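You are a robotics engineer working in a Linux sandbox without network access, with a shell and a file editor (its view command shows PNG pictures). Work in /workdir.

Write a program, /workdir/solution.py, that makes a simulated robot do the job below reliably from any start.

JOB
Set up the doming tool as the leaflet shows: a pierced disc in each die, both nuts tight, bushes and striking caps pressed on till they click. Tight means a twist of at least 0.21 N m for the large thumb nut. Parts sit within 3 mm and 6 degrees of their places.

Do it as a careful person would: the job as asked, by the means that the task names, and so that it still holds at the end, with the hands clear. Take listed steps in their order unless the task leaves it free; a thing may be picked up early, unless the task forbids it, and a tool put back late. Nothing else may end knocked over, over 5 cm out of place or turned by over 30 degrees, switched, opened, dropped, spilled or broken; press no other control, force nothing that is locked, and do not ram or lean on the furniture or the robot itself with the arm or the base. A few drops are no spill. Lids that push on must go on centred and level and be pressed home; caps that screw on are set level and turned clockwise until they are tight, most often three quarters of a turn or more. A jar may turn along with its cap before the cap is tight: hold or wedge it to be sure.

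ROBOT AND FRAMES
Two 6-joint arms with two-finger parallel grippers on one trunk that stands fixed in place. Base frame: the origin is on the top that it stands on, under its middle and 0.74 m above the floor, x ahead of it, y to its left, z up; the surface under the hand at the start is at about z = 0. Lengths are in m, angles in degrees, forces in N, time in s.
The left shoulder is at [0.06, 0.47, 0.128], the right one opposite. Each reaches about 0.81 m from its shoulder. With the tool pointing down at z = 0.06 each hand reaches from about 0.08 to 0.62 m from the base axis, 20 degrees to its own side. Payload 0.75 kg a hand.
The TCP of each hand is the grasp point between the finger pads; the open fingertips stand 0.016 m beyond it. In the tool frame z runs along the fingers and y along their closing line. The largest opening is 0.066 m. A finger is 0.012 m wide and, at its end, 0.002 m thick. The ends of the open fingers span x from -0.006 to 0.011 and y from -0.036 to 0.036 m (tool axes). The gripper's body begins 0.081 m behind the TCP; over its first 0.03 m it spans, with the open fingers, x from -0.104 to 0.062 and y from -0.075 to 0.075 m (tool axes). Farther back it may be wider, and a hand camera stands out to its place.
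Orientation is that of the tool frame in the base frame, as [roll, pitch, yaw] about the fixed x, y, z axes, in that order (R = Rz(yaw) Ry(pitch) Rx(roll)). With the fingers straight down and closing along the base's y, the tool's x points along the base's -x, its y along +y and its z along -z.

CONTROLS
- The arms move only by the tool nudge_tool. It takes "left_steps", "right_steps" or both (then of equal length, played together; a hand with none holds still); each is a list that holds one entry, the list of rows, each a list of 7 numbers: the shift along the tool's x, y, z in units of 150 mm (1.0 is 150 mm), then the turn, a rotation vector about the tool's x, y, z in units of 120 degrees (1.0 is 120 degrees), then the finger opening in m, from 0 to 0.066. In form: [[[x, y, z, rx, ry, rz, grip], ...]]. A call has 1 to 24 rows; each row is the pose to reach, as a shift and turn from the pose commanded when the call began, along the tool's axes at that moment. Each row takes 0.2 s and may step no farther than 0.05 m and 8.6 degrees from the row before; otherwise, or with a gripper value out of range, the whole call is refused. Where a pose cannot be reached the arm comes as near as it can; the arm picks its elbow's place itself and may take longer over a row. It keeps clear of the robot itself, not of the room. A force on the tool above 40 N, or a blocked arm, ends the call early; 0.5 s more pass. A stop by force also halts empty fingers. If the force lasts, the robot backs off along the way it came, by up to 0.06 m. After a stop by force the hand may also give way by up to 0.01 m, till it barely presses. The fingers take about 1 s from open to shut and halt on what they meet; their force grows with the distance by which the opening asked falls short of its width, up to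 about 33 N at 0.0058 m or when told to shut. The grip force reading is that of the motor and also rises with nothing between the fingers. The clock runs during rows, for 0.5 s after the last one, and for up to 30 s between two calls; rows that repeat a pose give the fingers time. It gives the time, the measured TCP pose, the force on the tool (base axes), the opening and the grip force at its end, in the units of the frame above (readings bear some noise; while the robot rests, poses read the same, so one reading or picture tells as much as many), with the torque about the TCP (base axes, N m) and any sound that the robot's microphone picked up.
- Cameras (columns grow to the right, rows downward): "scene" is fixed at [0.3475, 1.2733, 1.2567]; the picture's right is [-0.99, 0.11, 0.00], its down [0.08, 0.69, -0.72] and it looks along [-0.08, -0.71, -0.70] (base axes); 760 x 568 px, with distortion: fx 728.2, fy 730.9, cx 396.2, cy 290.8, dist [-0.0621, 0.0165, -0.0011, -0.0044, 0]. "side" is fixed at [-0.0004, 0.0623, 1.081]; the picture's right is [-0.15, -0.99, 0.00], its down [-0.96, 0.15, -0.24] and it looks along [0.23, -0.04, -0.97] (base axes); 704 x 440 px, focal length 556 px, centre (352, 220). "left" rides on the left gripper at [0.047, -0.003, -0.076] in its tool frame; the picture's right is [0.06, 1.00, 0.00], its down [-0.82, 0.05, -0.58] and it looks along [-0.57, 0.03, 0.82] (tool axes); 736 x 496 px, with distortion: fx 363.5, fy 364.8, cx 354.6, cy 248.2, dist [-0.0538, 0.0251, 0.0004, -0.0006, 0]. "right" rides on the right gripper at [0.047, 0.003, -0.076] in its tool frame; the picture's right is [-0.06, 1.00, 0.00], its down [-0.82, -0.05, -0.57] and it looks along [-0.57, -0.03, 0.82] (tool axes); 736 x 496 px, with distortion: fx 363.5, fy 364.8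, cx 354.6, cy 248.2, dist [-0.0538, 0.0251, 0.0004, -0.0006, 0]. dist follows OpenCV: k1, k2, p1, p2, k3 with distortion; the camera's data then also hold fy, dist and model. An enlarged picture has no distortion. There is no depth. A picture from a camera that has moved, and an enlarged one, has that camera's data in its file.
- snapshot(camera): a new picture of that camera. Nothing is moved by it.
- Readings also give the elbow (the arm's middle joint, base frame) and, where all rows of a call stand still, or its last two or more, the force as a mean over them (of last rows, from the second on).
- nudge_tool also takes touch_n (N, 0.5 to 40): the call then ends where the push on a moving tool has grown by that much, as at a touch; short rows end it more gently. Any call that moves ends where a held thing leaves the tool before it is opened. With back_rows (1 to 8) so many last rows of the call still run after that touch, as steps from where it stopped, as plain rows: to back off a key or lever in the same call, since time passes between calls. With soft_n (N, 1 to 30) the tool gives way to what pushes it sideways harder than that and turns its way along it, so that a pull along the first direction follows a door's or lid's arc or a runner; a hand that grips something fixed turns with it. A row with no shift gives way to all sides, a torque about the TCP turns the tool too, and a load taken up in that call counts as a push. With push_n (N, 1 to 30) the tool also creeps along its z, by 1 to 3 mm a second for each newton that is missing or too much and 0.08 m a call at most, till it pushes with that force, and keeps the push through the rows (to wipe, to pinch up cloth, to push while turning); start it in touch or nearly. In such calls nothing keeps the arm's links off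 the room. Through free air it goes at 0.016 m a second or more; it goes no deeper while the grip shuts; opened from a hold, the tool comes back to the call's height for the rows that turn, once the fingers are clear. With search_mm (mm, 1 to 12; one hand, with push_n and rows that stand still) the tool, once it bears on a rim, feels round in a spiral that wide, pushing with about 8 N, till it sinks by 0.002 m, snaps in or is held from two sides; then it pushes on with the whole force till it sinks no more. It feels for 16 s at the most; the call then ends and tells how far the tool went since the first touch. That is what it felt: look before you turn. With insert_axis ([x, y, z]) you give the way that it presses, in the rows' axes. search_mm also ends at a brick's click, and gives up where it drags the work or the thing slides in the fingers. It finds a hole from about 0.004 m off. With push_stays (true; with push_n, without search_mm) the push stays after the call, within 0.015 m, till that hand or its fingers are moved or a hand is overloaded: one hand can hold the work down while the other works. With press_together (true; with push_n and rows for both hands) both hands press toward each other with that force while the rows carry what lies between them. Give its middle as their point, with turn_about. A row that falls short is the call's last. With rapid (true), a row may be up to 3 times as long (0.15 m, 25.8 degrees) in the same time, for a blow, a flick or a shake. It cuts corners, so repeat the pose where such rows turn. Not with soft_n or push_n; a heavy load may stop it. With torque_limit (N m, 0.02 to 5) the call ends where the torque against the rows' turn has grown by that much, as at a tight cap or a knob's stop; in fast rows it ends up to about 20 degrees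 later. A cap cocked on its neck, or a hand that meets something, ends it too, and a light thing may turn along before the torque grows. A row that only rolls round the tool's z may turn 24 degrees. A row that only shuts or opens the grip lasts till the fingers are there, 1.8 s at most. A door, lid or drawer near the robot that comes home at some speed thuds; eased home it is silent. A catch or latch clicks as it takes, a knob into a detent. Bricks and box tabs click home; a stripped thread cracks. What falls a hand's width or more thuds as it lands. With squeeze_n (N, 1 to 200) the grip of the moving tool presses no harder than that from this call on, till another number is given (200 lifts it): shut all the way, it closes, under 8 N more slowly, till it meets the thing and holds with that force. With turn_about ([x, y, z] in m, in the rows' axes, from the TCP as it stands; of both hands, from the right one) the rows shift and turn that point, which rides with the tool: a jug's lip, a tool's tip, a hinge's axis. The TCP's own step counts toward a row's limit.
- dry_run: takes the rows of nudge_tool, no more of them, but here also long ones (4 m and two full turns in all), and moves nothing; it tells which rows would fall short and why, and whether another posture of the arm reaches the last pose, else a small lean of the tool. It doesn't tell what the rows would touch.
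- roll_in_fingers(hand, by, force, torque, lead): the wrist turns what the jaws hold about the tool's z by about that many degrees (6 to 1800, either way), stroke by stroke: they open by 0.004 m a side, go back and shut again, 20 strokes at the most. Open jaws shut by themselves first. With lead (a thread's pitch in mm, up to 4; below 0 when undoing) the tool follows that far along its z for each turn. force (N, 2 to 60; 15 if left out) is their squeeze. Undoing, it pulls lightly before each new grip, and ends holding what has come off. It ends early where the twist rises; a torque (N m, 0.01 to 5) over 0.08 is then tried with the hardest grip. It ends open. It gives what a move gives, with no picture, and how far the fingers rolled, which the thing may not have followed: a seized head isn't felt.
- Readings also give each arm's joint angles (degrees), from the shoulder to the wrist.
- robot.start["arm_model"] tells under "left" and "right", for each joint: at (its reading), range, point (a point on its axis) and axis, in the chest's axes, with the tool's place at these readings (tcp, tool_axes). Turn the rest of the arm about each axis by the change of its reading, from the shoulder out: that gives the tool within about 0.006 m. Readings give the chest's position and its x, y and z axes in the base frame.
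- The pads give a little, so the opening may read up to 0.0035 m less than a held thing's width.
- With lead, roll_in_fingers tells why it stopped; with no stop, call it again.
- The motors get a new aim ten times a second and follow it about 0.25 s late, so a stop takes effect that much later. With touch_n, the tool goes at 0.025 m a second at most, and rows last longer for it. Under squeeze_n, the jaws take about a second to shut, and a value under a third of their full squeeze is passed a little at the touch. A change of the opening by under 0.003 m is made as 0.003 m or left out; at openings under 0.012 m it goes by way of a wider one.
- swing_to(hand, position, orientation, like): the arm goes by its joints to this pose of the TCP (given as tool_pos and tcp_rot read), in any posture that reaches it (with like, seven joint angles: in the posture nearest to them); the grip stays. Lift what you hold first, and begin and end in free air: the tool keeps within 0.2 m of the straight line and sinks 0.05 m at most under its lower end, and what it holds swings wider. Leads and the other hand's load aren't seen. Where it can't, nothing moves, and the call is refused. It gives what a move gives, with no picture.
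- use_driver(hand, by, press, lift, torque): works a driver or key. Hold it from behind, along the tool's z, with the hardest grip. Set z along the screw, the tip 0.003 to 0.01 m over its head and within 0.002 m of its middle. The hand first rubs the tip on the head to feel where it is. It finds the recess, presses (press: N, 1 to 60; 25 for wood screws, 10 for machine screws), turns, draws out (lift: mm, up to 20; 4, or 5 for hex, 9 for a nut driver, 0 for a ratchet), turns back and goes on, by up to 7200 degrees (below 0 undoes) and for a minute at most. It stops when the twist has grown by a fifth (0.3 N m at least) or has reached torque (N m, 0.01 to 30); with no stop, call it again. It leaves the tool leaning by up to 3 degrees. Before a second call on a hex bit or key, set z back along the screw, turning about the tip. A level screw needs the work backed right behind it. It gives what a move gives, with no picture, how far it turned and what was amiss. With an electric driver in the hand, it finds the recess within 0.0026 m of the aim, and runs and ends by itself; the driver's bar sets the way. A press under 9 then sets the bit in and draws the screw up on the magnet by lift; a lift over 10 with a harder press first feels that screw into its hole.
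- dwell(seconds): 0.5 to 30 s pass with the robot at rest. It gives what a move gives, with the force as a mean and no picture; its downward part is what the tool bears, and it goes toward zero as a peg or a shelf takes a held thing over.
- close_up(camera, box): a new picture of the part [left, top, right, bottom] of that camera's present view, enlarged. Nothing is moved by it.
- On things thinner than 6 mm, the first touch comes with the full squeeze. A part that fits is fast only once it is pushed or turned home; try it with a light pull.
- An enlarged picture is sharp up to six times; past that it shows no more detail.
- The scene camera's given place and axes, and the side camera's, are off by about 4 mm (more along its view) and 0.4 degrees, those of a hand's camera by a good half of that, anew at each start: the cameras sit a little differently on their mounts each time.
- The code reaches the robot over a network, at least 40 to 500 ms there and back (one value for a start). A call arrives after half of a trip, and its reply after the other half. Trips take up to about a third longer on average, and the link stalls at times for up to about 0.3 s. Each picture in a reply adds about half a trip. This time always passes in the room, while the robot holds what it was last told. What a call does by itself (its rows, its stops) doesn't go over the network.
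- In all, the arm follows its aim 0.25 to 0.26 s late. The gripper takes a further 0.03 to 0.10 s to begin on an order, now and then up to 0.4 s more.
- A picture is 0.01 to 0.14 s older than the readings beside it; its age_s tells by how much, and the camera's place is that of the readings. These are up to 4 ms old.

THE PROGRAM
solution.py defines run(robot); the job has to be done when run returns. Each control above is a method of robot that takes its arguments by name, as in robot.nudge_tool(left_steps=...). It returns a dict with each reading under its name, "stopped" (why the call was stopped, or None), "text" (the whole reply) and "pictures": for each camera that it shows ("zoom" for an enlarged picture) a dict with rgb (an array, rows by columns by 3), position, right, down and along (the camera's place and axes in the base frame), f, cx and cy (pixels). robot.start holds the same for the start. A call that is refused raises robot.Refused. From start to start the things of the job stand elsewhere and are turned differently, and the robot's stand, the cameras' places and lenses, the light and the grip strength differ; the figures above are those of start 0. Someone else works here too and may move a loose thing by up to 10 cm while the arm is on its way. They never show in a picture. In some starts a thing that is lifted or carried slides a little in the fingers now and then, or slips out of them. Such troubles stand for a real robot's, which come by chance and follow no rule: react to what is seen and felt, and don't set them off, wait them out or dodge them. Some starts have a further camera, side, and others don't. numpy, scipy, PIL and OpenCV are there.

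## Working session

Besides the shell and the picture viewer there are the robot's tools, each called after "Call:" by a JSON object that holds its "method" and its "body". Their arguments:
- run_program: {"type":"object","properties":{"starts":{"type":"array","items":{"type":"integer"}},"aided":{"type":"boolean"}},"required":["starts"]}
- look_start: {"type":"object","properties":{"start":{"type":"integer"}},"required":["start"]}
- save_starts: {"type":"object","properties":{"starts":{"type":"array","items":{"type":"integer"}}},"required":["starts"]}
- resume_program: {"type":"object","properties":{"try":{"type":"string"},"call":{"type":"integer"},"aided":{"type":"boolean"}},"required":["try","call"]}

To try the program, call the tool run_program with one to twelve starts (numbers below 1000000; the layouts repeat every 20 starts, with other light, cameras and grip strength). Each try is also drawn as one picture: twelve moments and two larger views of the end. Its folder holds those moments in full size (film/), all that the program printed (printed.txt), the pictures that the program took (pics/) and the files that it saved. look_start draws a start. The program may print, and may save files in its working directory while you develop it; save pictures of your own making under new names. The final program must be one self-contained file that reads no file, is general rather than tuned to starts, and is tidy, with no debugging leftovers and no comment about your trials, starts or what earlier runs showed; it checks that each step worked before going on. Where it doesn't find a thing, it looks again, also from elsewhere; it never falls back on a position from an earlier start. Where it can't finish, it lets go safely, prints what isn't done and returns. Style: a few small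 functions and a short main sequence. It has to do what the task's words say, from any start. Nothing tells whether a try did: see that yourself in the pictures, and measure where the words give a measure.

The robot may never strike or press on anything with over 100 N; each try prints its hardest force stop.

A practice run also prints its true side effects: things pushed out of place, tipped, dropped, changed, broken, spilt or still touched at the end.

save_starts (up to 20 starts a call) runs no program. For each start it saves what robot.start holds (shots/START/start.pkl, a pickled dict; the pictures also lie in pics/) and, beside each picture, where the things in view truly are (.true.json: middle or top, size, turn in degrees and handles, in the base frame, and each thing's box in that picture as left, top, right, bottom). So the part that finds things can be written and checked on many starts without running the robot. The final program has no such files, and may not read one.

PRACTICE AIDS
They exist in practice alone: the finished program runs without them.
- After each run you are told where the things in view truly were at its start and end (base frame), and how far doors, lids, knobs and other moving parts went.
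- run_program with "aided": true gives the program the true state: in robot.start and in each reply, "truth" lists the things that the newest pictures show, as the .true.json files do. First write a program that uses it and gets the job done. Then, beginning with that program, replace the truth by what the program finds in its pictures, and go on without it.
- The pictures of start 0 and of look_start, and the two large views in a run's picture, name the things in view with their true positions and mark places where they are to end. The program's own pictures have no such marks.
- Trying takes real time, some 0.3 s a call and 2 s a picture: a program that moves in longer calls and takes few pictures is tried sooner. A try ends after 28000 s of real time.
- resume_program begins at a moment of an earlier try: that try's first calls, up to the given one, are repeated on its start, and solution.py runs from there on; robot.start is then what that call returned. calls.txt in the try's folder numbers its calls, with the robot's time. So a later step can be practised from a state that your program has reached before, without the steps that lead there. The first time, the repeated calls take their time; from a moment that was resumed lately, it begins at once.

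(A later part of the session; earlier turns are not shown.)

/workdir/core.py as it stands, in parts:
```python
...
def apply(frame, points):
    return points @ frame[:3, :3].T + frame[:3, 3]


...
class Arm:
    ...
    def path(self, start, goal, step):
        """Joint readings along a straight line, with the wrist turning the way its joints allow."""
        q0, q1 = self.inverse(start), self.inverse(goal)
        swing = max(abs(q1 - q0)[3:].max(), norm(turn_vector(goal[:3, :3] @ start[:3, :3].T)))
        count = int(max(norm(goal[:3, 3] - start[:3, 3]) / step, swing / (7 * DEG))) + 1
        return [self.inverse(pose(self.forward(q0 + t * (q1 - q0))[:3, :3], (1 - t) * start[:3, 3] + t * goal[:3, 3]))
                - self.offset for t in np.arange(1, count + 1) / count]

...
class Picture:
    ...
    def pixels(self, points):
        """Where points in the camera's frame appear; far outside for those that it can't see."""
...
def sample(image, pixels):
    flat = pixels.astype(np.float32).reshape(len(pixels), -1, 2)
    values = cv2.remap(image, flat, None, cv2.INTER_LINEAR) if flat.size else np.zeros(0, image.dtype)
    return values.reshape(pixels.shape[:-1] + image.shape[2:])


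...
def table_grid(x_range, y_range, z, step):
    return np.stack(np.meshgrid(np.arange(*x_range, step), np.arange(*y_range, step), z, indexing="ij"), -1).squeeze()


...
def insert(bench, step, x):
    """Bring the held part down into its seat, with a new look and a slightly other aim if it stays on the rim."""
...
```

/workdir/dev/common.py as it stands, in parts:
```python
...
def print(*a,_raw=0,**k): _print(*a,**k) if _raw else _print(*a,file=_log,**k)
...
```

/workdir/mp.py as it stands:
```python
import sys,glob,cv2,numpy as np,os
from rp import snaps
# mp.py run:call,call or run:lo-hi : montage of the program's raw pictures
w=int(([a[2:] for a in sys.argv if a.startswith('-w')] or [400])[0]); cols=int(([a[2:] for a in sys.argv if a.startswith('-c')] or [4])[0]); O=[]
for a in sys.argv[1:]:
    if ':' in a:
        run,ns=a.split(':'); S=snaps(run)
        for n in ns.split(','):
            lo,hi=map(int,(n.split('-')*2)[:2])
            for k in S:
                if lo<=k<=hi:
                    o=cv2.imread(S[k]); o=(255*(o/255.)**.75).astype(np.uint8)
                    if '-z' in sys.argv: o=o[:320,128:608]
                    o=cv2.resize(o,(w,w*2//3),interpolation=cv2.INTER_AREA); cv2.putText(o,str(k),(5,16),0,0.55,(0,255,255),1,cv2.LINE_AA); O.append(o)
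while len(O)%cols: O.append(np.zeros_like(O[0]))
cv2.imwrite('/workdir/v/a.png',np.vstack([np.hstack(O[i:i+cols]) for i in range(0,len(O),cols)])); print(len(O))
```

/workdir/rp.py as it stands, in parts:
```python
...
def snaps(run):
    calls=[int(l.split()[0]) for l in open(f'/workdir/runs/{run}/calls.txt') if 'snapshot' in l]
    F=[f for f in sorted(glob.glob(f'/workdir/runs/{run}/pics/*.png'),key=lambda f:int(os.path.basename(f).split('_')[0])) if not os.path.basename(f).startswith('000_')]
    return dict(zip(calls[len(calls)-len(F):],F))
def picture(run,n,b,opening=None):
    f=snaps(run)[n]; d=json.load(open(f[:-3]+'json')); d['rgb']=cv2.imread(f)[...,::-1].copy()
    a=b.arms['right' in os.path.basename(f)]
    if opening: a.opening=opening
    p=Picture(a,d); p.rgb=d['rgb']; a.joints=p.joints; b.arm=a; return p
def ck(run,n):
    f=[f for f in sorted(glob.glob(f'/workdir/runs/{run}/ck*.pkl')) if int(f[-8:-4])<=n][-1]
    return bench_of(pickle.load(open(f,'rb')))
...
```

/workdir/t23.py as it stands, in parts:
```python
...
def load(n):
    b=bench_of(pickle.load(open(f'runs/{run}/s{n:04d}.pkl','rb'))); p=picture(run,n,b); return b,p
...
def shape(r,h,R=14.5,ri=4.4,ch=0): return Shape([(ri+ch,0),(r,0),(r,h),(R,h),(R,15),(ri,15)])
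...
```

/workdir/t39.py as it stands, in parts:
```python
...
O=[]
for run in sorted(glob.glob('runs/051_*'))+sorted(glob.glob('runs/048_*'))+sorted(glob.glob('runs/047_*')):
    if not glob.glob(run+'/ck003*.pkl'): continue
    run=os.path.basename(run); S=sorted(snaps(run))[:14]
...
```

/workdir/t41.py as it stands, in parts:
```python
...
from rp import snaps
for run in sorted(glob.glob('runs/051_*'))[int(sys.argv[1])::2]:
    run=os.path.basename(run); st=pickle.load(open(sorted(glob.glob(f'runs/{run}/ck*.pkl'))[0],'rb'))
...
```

View /workdir/v/a.png

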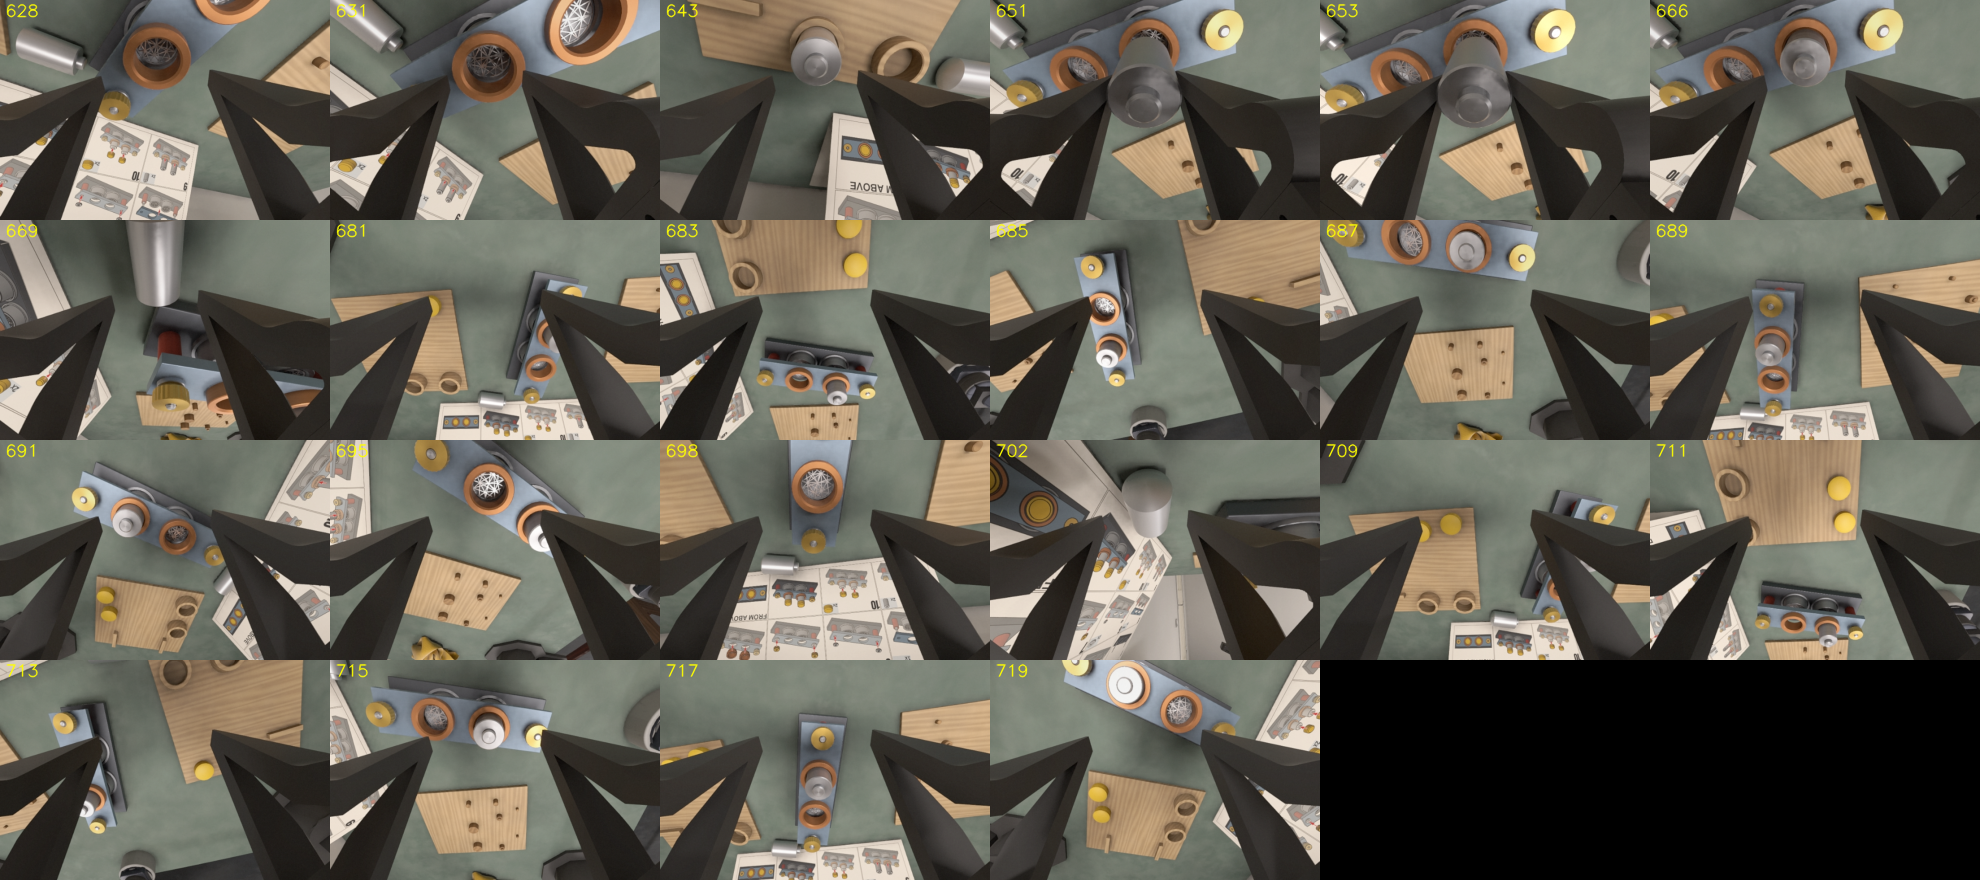

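```bash
cd /workdir; python3 mp.py 053_start208:720-830 -c6 -w330; sed -n 720,760p runs/053_start208/calls.txt | tr '\n' ';' | cut -c1-1200
```

```text
36
720 1133.9 s nudge_tool;721 1135.5 s nudge_tool;722 1137.7 s nudge_tool;723 1137.8 s snapshot;724 1139.7 s nudge_tool;725 1140.7 s nudge_tool;726 1141.9 s nudge_tool;727 1142.9 s nudge_tool;728 1144.6 s nudge_tool;729 1146.2 s nudge_tool;730 1150.3 s nudge_tool;731 1152.9 s nudge_tool;732 1153.0 s snapshot;733 1154.6 s nudge_tool;734 1154.6 s snapshot;735 1155.8 s nudge_tool;736 1156.8 s nudge_tool;737 1158.6 s nudge_tool;738 1160.0 s nudge_tool;739 1160.1 s snapshot;740 1167.7 s nudge_tool;741 1168.7 s nudge_tool;742 1173.7 s nudge_tool;743 1175.5 s nudge_tool;744 1175.7 s snapshot;745 1177.6 s nudge_tool;746 1178.6 s nudge_tool;747 1179.6 s nudge_tool;748 1180.6 s nudge_tool;749 1182.8 s nudge_tool;750 1183.8 s nudge_tool;751 1184.8 s nudge_tool;752 1186.2 s nudge_tool;753 1191.4 s nudge_tool;754 1192.4 s nudge_tool;755 1192.5 s snapshot;756 1196.6 s nudge_tool;757 1196.7 s snapshot;758 1199.7 s nudge_tool;759 1199.8 s snapshot;760 1203.5 s nudge_tool;
```

View /workdir/v/a.png

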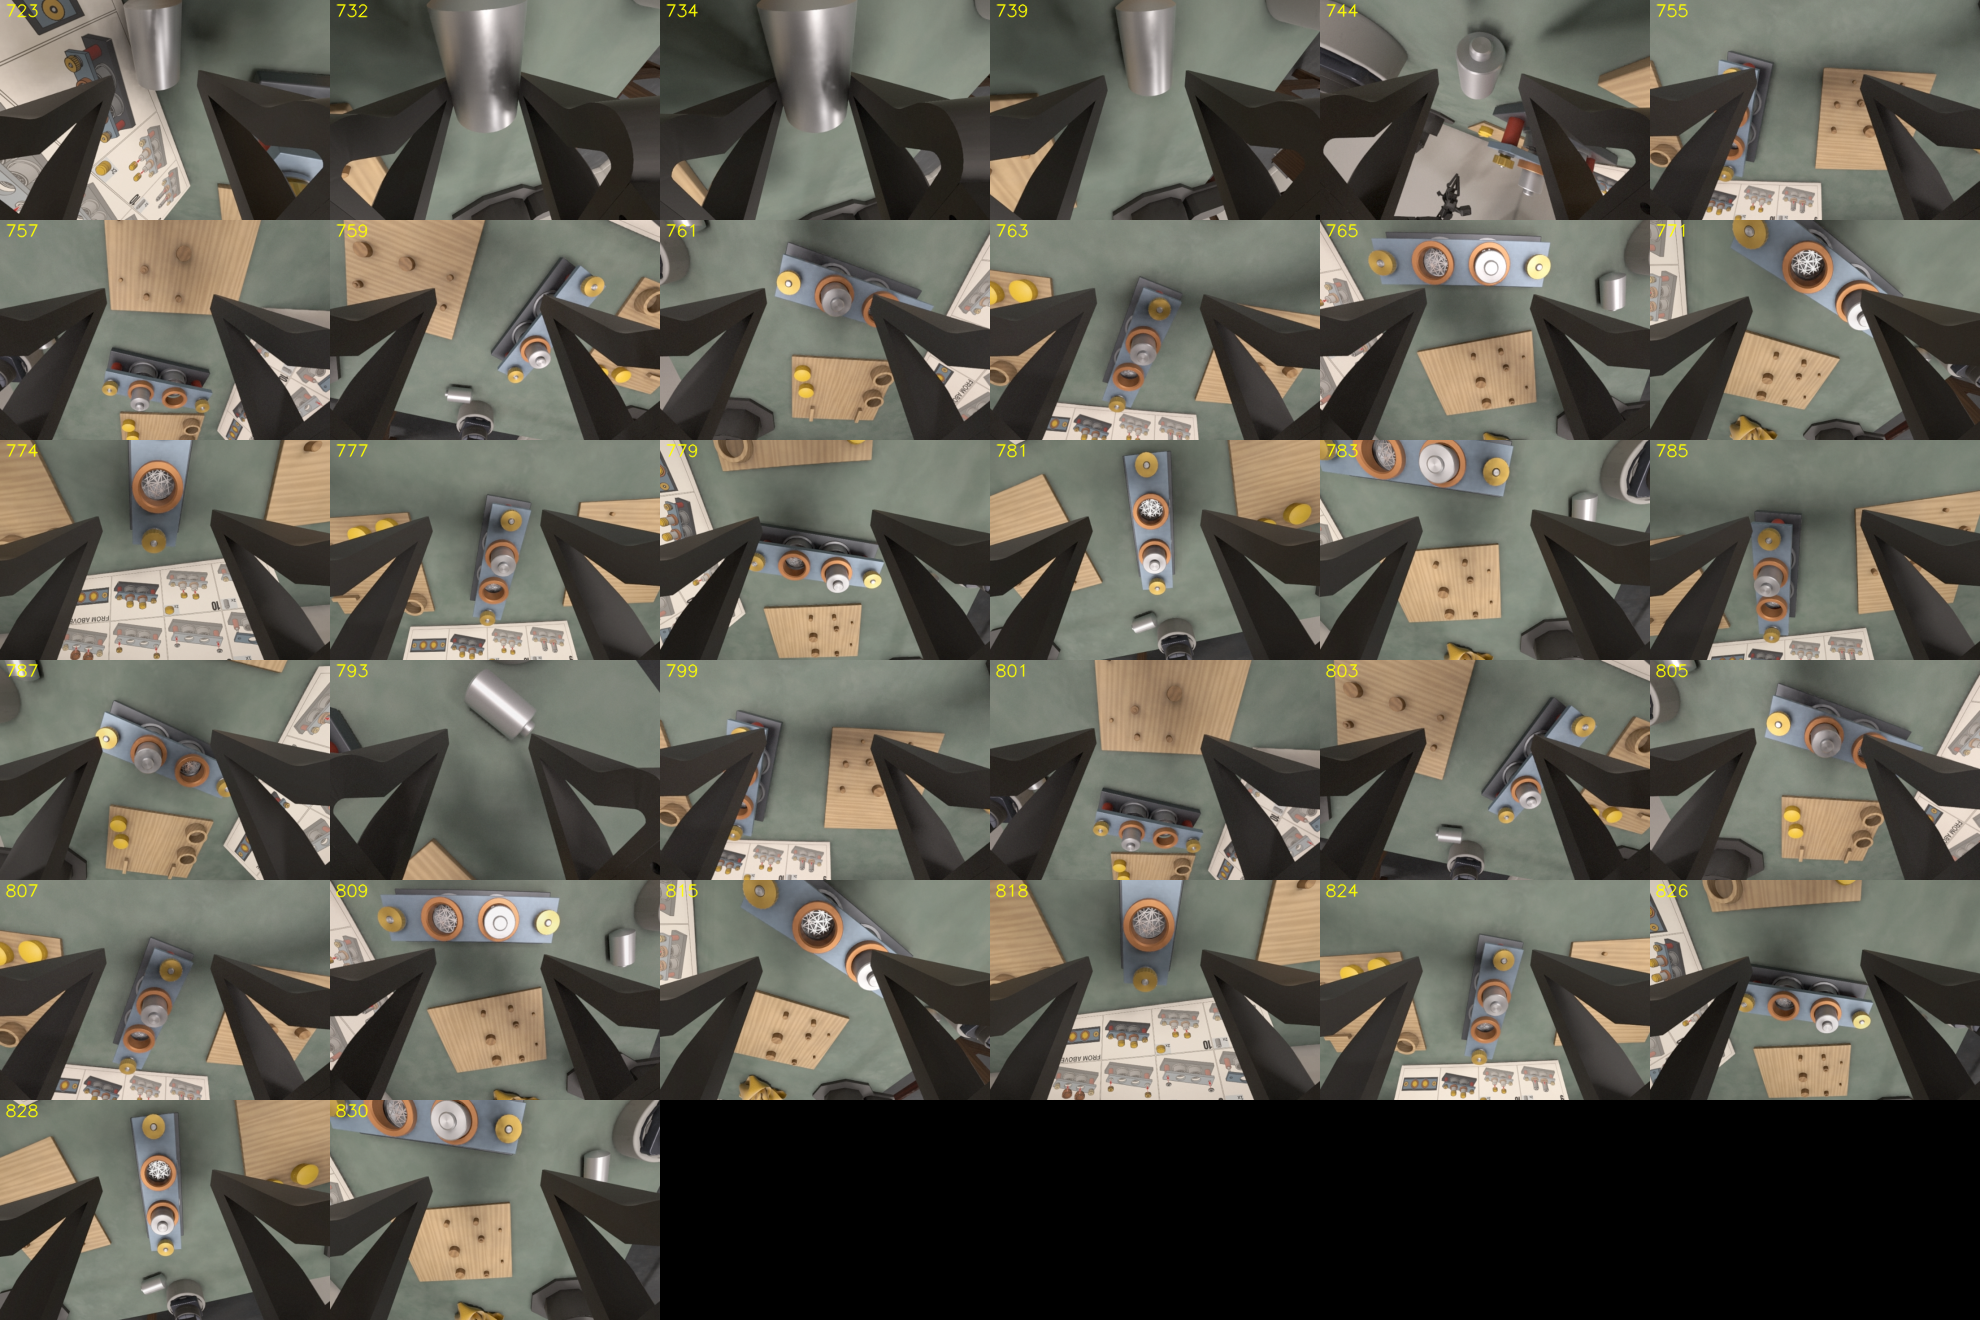

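```bash
cd /workdir; cat > t42.py <<'E'
import cv2,glob,numpy as np,sys,os
sys.path.insert(0,'/workdir')
from rp import snaps
O=[]
for d in sorted(glob.glob('/workdir/runs/%s_*'%sys.argv[1])):
    f=sorted(glob.glob(d+'/film/*.png'))[-1]; im=cv2.imread(f); hsv=cv2.cvtColor(im,cv2.COLOR_BGR2HSV)
    m=((hsv[...,0]>19)&(hsv[...,0]<32)&(hsv[...,1]>150)&(hsv[...,2]>90)).astype(np.uint8)
    o=((hsv[...,0]>6)&(hsv[...,0]<15)&(hsv[...,1]>150)&(hsv[...,2]>70)).astype(np.uint8)
    bl=((hsv[...,0]>98)&(hsv[...,0]<115)&(hsv[...,1]>50)&(hsv[...,2]>70)).astype(np.uint8)
    s=np.minimum(cv2.GaussianBlur(m.astype(np.float32),(0,0),14),cv2.GaussianBlur(bl.astype(np.float32),(0,0),14))
    y,x=np.unravel_index(s.argmax(),s.shape); h=im.shape[0]//7
    y=np.clip(y,h,im.shape[0]-h); x=np.clip(x,h*4//3,im.shape[1]-h*4//3)
    c=cv2.resize(im[y-h:y+h,x-h*4//3:x+h*4//3],(440,330),interpolation=cv2.INTER_CUBIC); c=(255*(c/255.)**.7).astype(np.uint8)
    cv2.putText(c,os.path.basename(d),(5,16),0,0.55,(0,255,255),1,cv2.LINE_AA); O.append(c)
while len(O)%4: O.append(np.zeros_like(O[0]))
cv2.imwrite('/workdir/v/b.png',np.vstack([np.hstack(O[i:i+4]) for i in range(0,len(O),4)]))
E
python3 t42.py 053; cat > t43.py <<'E'
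from t30 import *
O=[]
for run in sorted(glob.glob('runs/051_*'))+sorted(glob.glob('runs/048_*')):
    if not glob.glob(run+'/ck003*.pkl'): continue
    run=os.path.basename(run); S=sorted(snaps(run))[:14]
    b=ck(run,40); P=[picture(run,n,b) for n in S]
    g=table_grid((-0.08,0.16),(-0.2,0.2),0.0,0.001)
    T=C=0
    for p in P:
        px=p.pixels(apply(inv(p.camera),g)); c=sample(p.clear,px); T=T+c[...,None]*sample(p.rgb.astype(np.float32),px); C=C+c
    o=(255*(T/np.maximum(C,1)[...,None]/255)**.7).astype(np.uint8); o[80,::4]=(255,0,0); o[::4,200]=(255,0,0); o[140,::4]=(0,0,255)
    o=np.ascontiguousarray(o[:240,:400]); cv2.putText(o,'%s'%(run),(5,16),0,0.5,(255,255,0),1,cv2.LINE_AA); O.append(o)
while len(O)%4: O.append(np.zeros_like(O[0]))
cv2.imwrite('v/a.png',np.vstack([np.hstack(O[i:i+4]) for i in range(0,len(O),4)])[...,::-1])
E
python3 t43.py; for d in runs/053_*; do python3 -c "
import json,os,sys
f='$d/pics/000_side.json'
print('$d', json.load(open(f))['position'] if os.path.exists(f) else None)"; done
```

```text
runs/053_start204 [0.4356, 0.4255, 0.8907]
runs/053_start205 [0.2551, 1.097, 0.8882]
runs/053_start206 [0.4546, 0.764, 1.1092]
runs/053_start207 [-0.1788, 0.4651, 0.8644]
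runs/053_start208 [-0.0866, 0.6215, 1.2167]
runs/053_start209 [-0.8444, 1.3561, 1.5596]
runs/053_start210 [-0.1156, -0.6194, 0.907]
runs/053_start211 [0.2848, 1.0313, 0.8399]
runs/053_start212 [-0.545, 1.1431, 1.0093]
runs/053_start213 [0.3649, 0.6157, 1.2032]
runs/053_start214 [0.3848, 0.6022, 0.7597]
runs/053_start215 [0.0415, -0.2866, 1.0657]
```

View /workdir/v/b.png

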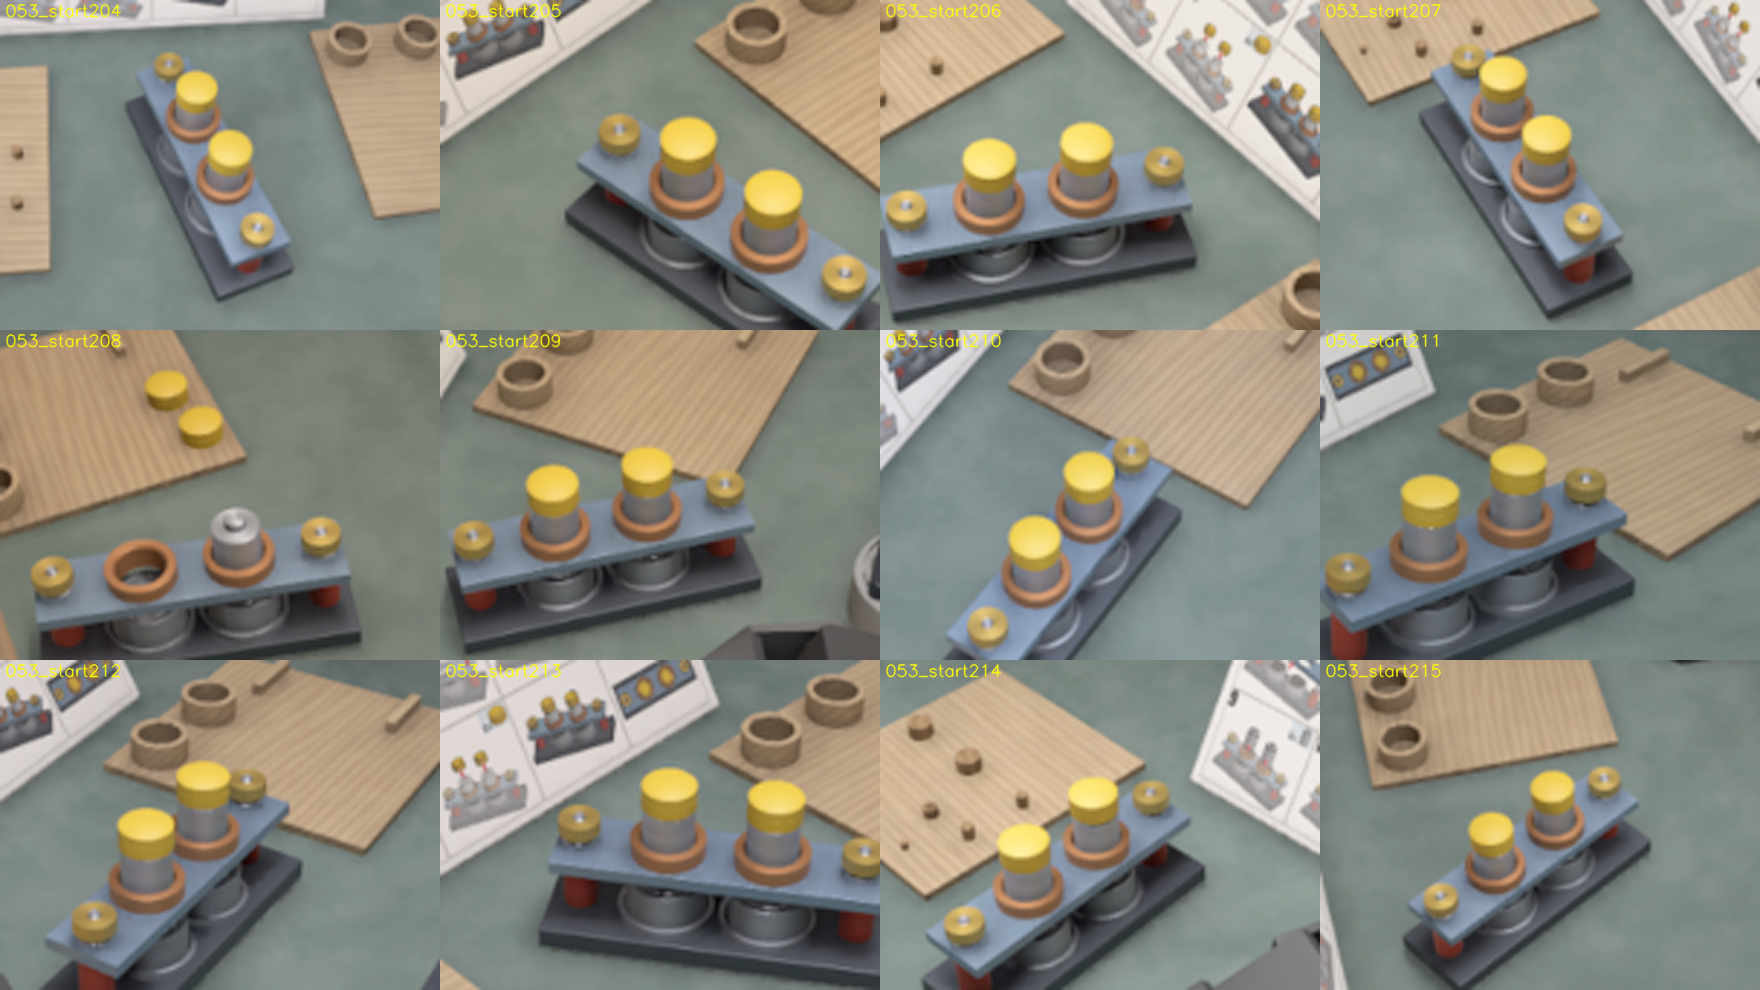

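View /workdir/v/a.png

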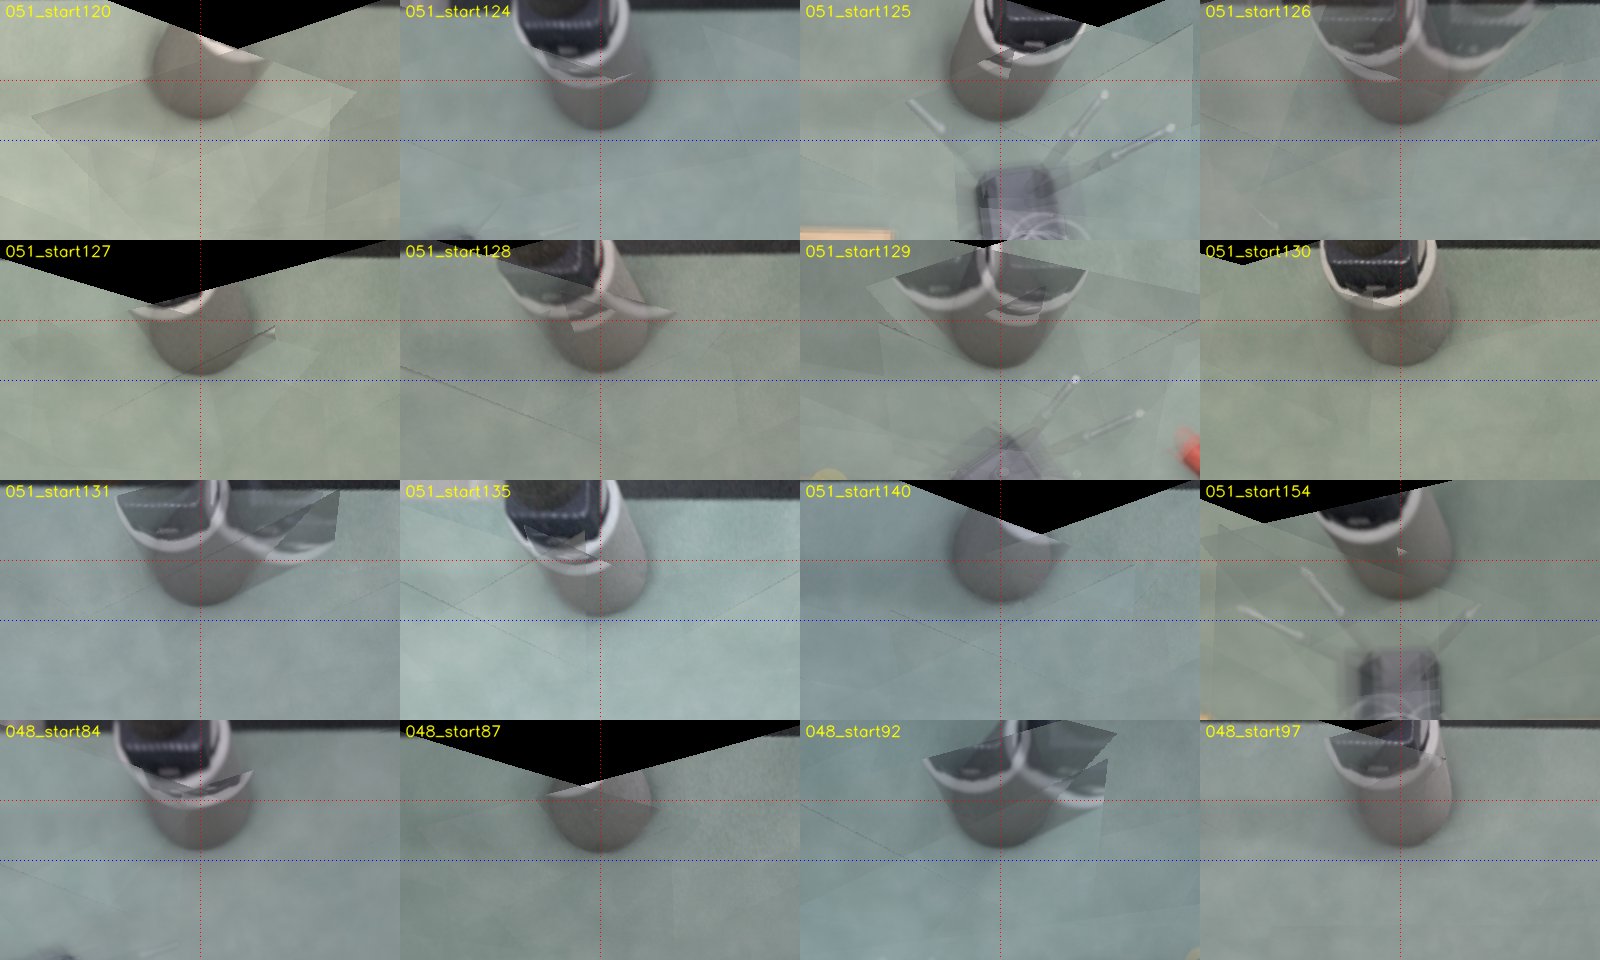

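```bash
cd /workdir; cat > t44.py <<'E'
import cv2,json,numpy as np,glob
O=[]
for f in ['runs/053_start208/pics/000_scene','runs/053_start205/pics/000_side','runs/053_start204/pics/000_scene','runs/053_start210/pics/000_side','runs/053_start211/pics/000_side','runs/053_start213/pics/000_scene','runs/053_start206/pics/000_scene','runs/053_start212/pics/000_scene']:
    d=json.load(open(f+'.json')); im=cv2.imread(f+'.png'); im=(255*(im/255.)**.7).astype(np.uint8)
    R=np.array([d['right'],d['down'],d['along']]); K=np.array([[d['f'],0,d['cx']],[0,d.get('fy',d['f']),d['cy']],[0,0,1]])
    def px(P): return cv2.projectPoints((np.array(P,float)-d['position'])@R.T,np.zeros(3),np.zeros(3),K,np.array(d.get('dist',[0]*5),float))[0][:,0]
    c=px([[0,0,0.1]])[0]; im=cv2.warpAffine(im,np.array([[2,0,240-2*c[0]],[0,2,240-2*c[1]]]),(480,480),flags=cv2.INTER_CUBIC)
    a=np.linspace(0,6.28,40)
    for P,col in (([[0,0,z] for z in np.arange(0,0.4,0.05)],(0,0,255)),([[-0.5*z,0,z] for z in np.arange(0,0.4,0.05)],(255,255,0)),(np.c_[.05*np.cos(a),.05*np.sin(a),0*a],(0,255,0)),(np.c_[.05*np.cos(a),.05*np.sin(a),0*a+.05],(0,255,255))):
        for u,v in (px(P)-c)*2+240: cv2.circle(im,(int(u),int(v)),3 if len(P)<20 else 1,col,-1)
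    O.append(im)
cv2.imwrite('v/a.png',np.vstack([np.hstack(O[i:i+4]) for i in range(0,len(O),4)]))
E
python3 t44.py; awk '/snapshot/ {printf "%s ", $1}' runs/053_start206/calls.txt
```

```text
4 7 9 11 13 15 17 21 24 26 28 30 32 34 38 45 47 57 60 68 70 82 85 93 95 104 107 116 118 129 133 141 143 156 159 170 172 182 187 195 197 212 215 223 225 237 239 248 253 261 263 273 278 286 288 300 305 313 315 325 328 339 350 362 373 381 392 405 418 428 438 453 457 465 467 474 479 492 494 496 498 500 502 508 511 517 519 521 523 525 527 531 534 540 554 556 558 560 562 564 570 573 579 593 595 597 599 601 603 609 612 618 630 632 640 643 651 653 659 663 675 677 688 694 707 718 729 739 749 760 773 784 795 808 821 825 833 835 844 847 862 870 872 883 886 899 907 909 922 925 935 937 950 953 961 963 972 975 988 996 998 1005 1008 
```

View /workdir/v/a.png

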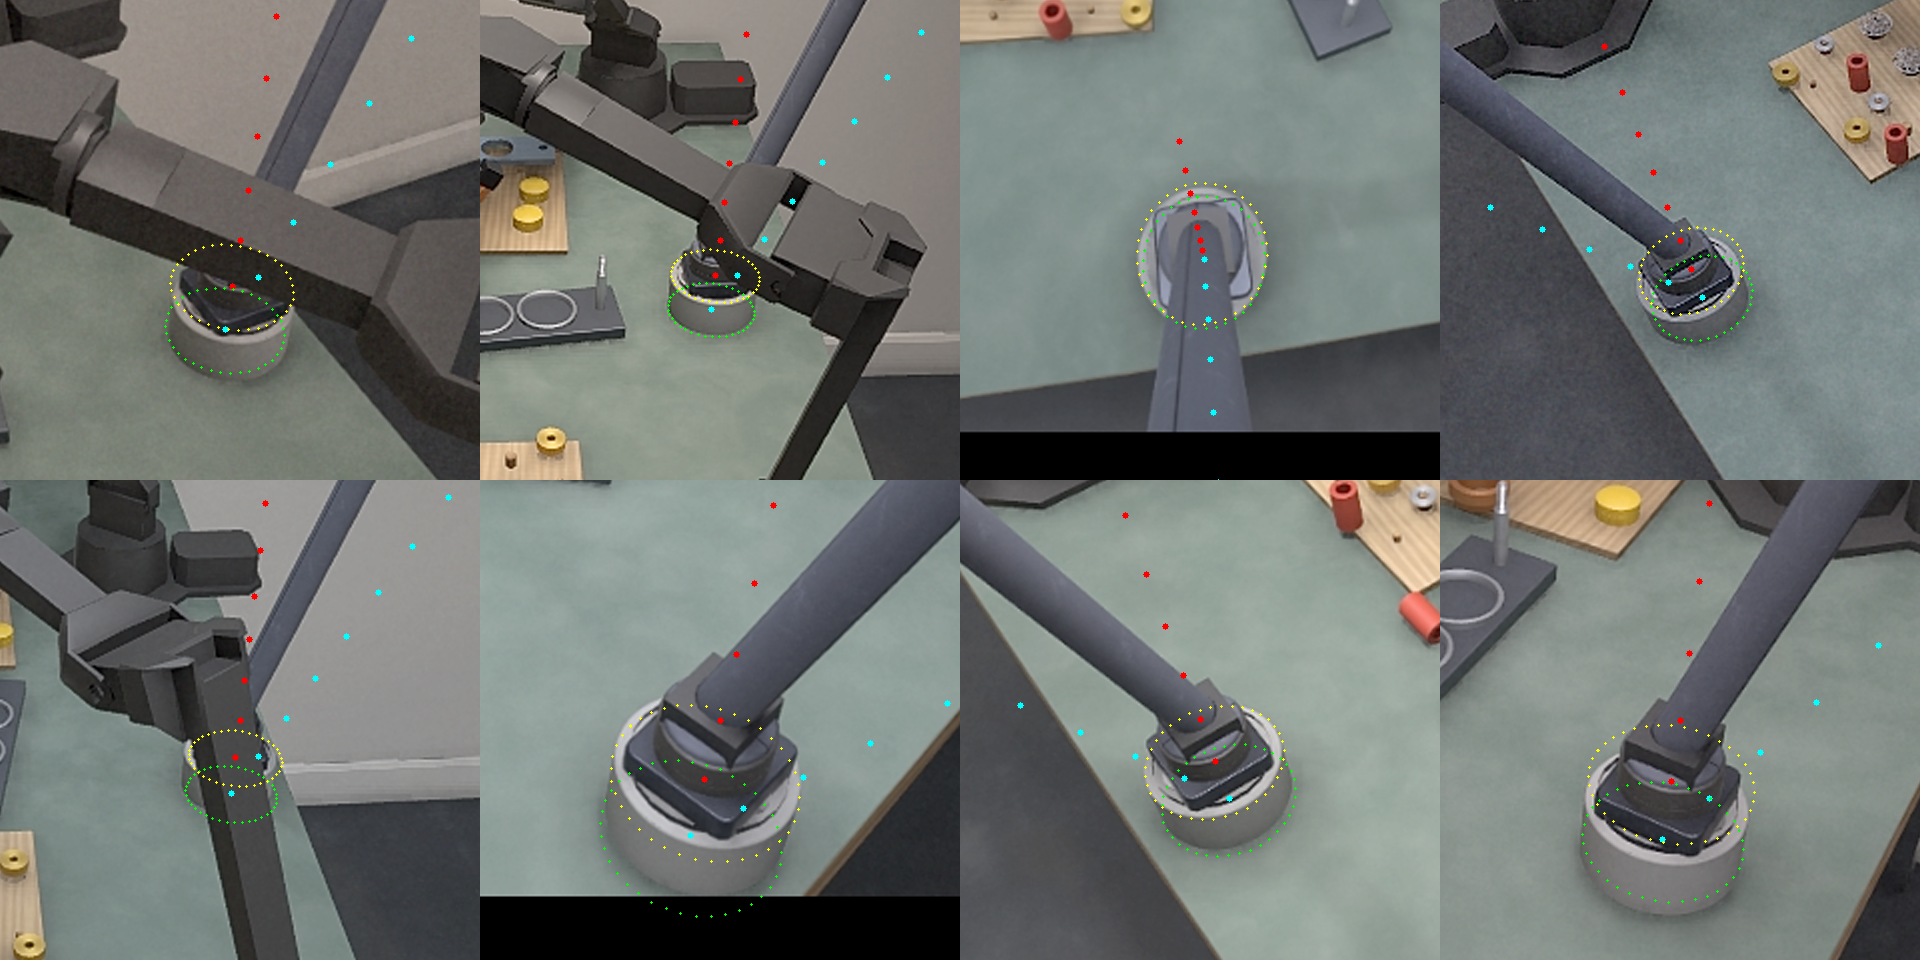

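```bash
cd /workdir; python3 mp.py 053_start206:465-660 -c6 -w330
```

```text
48
```

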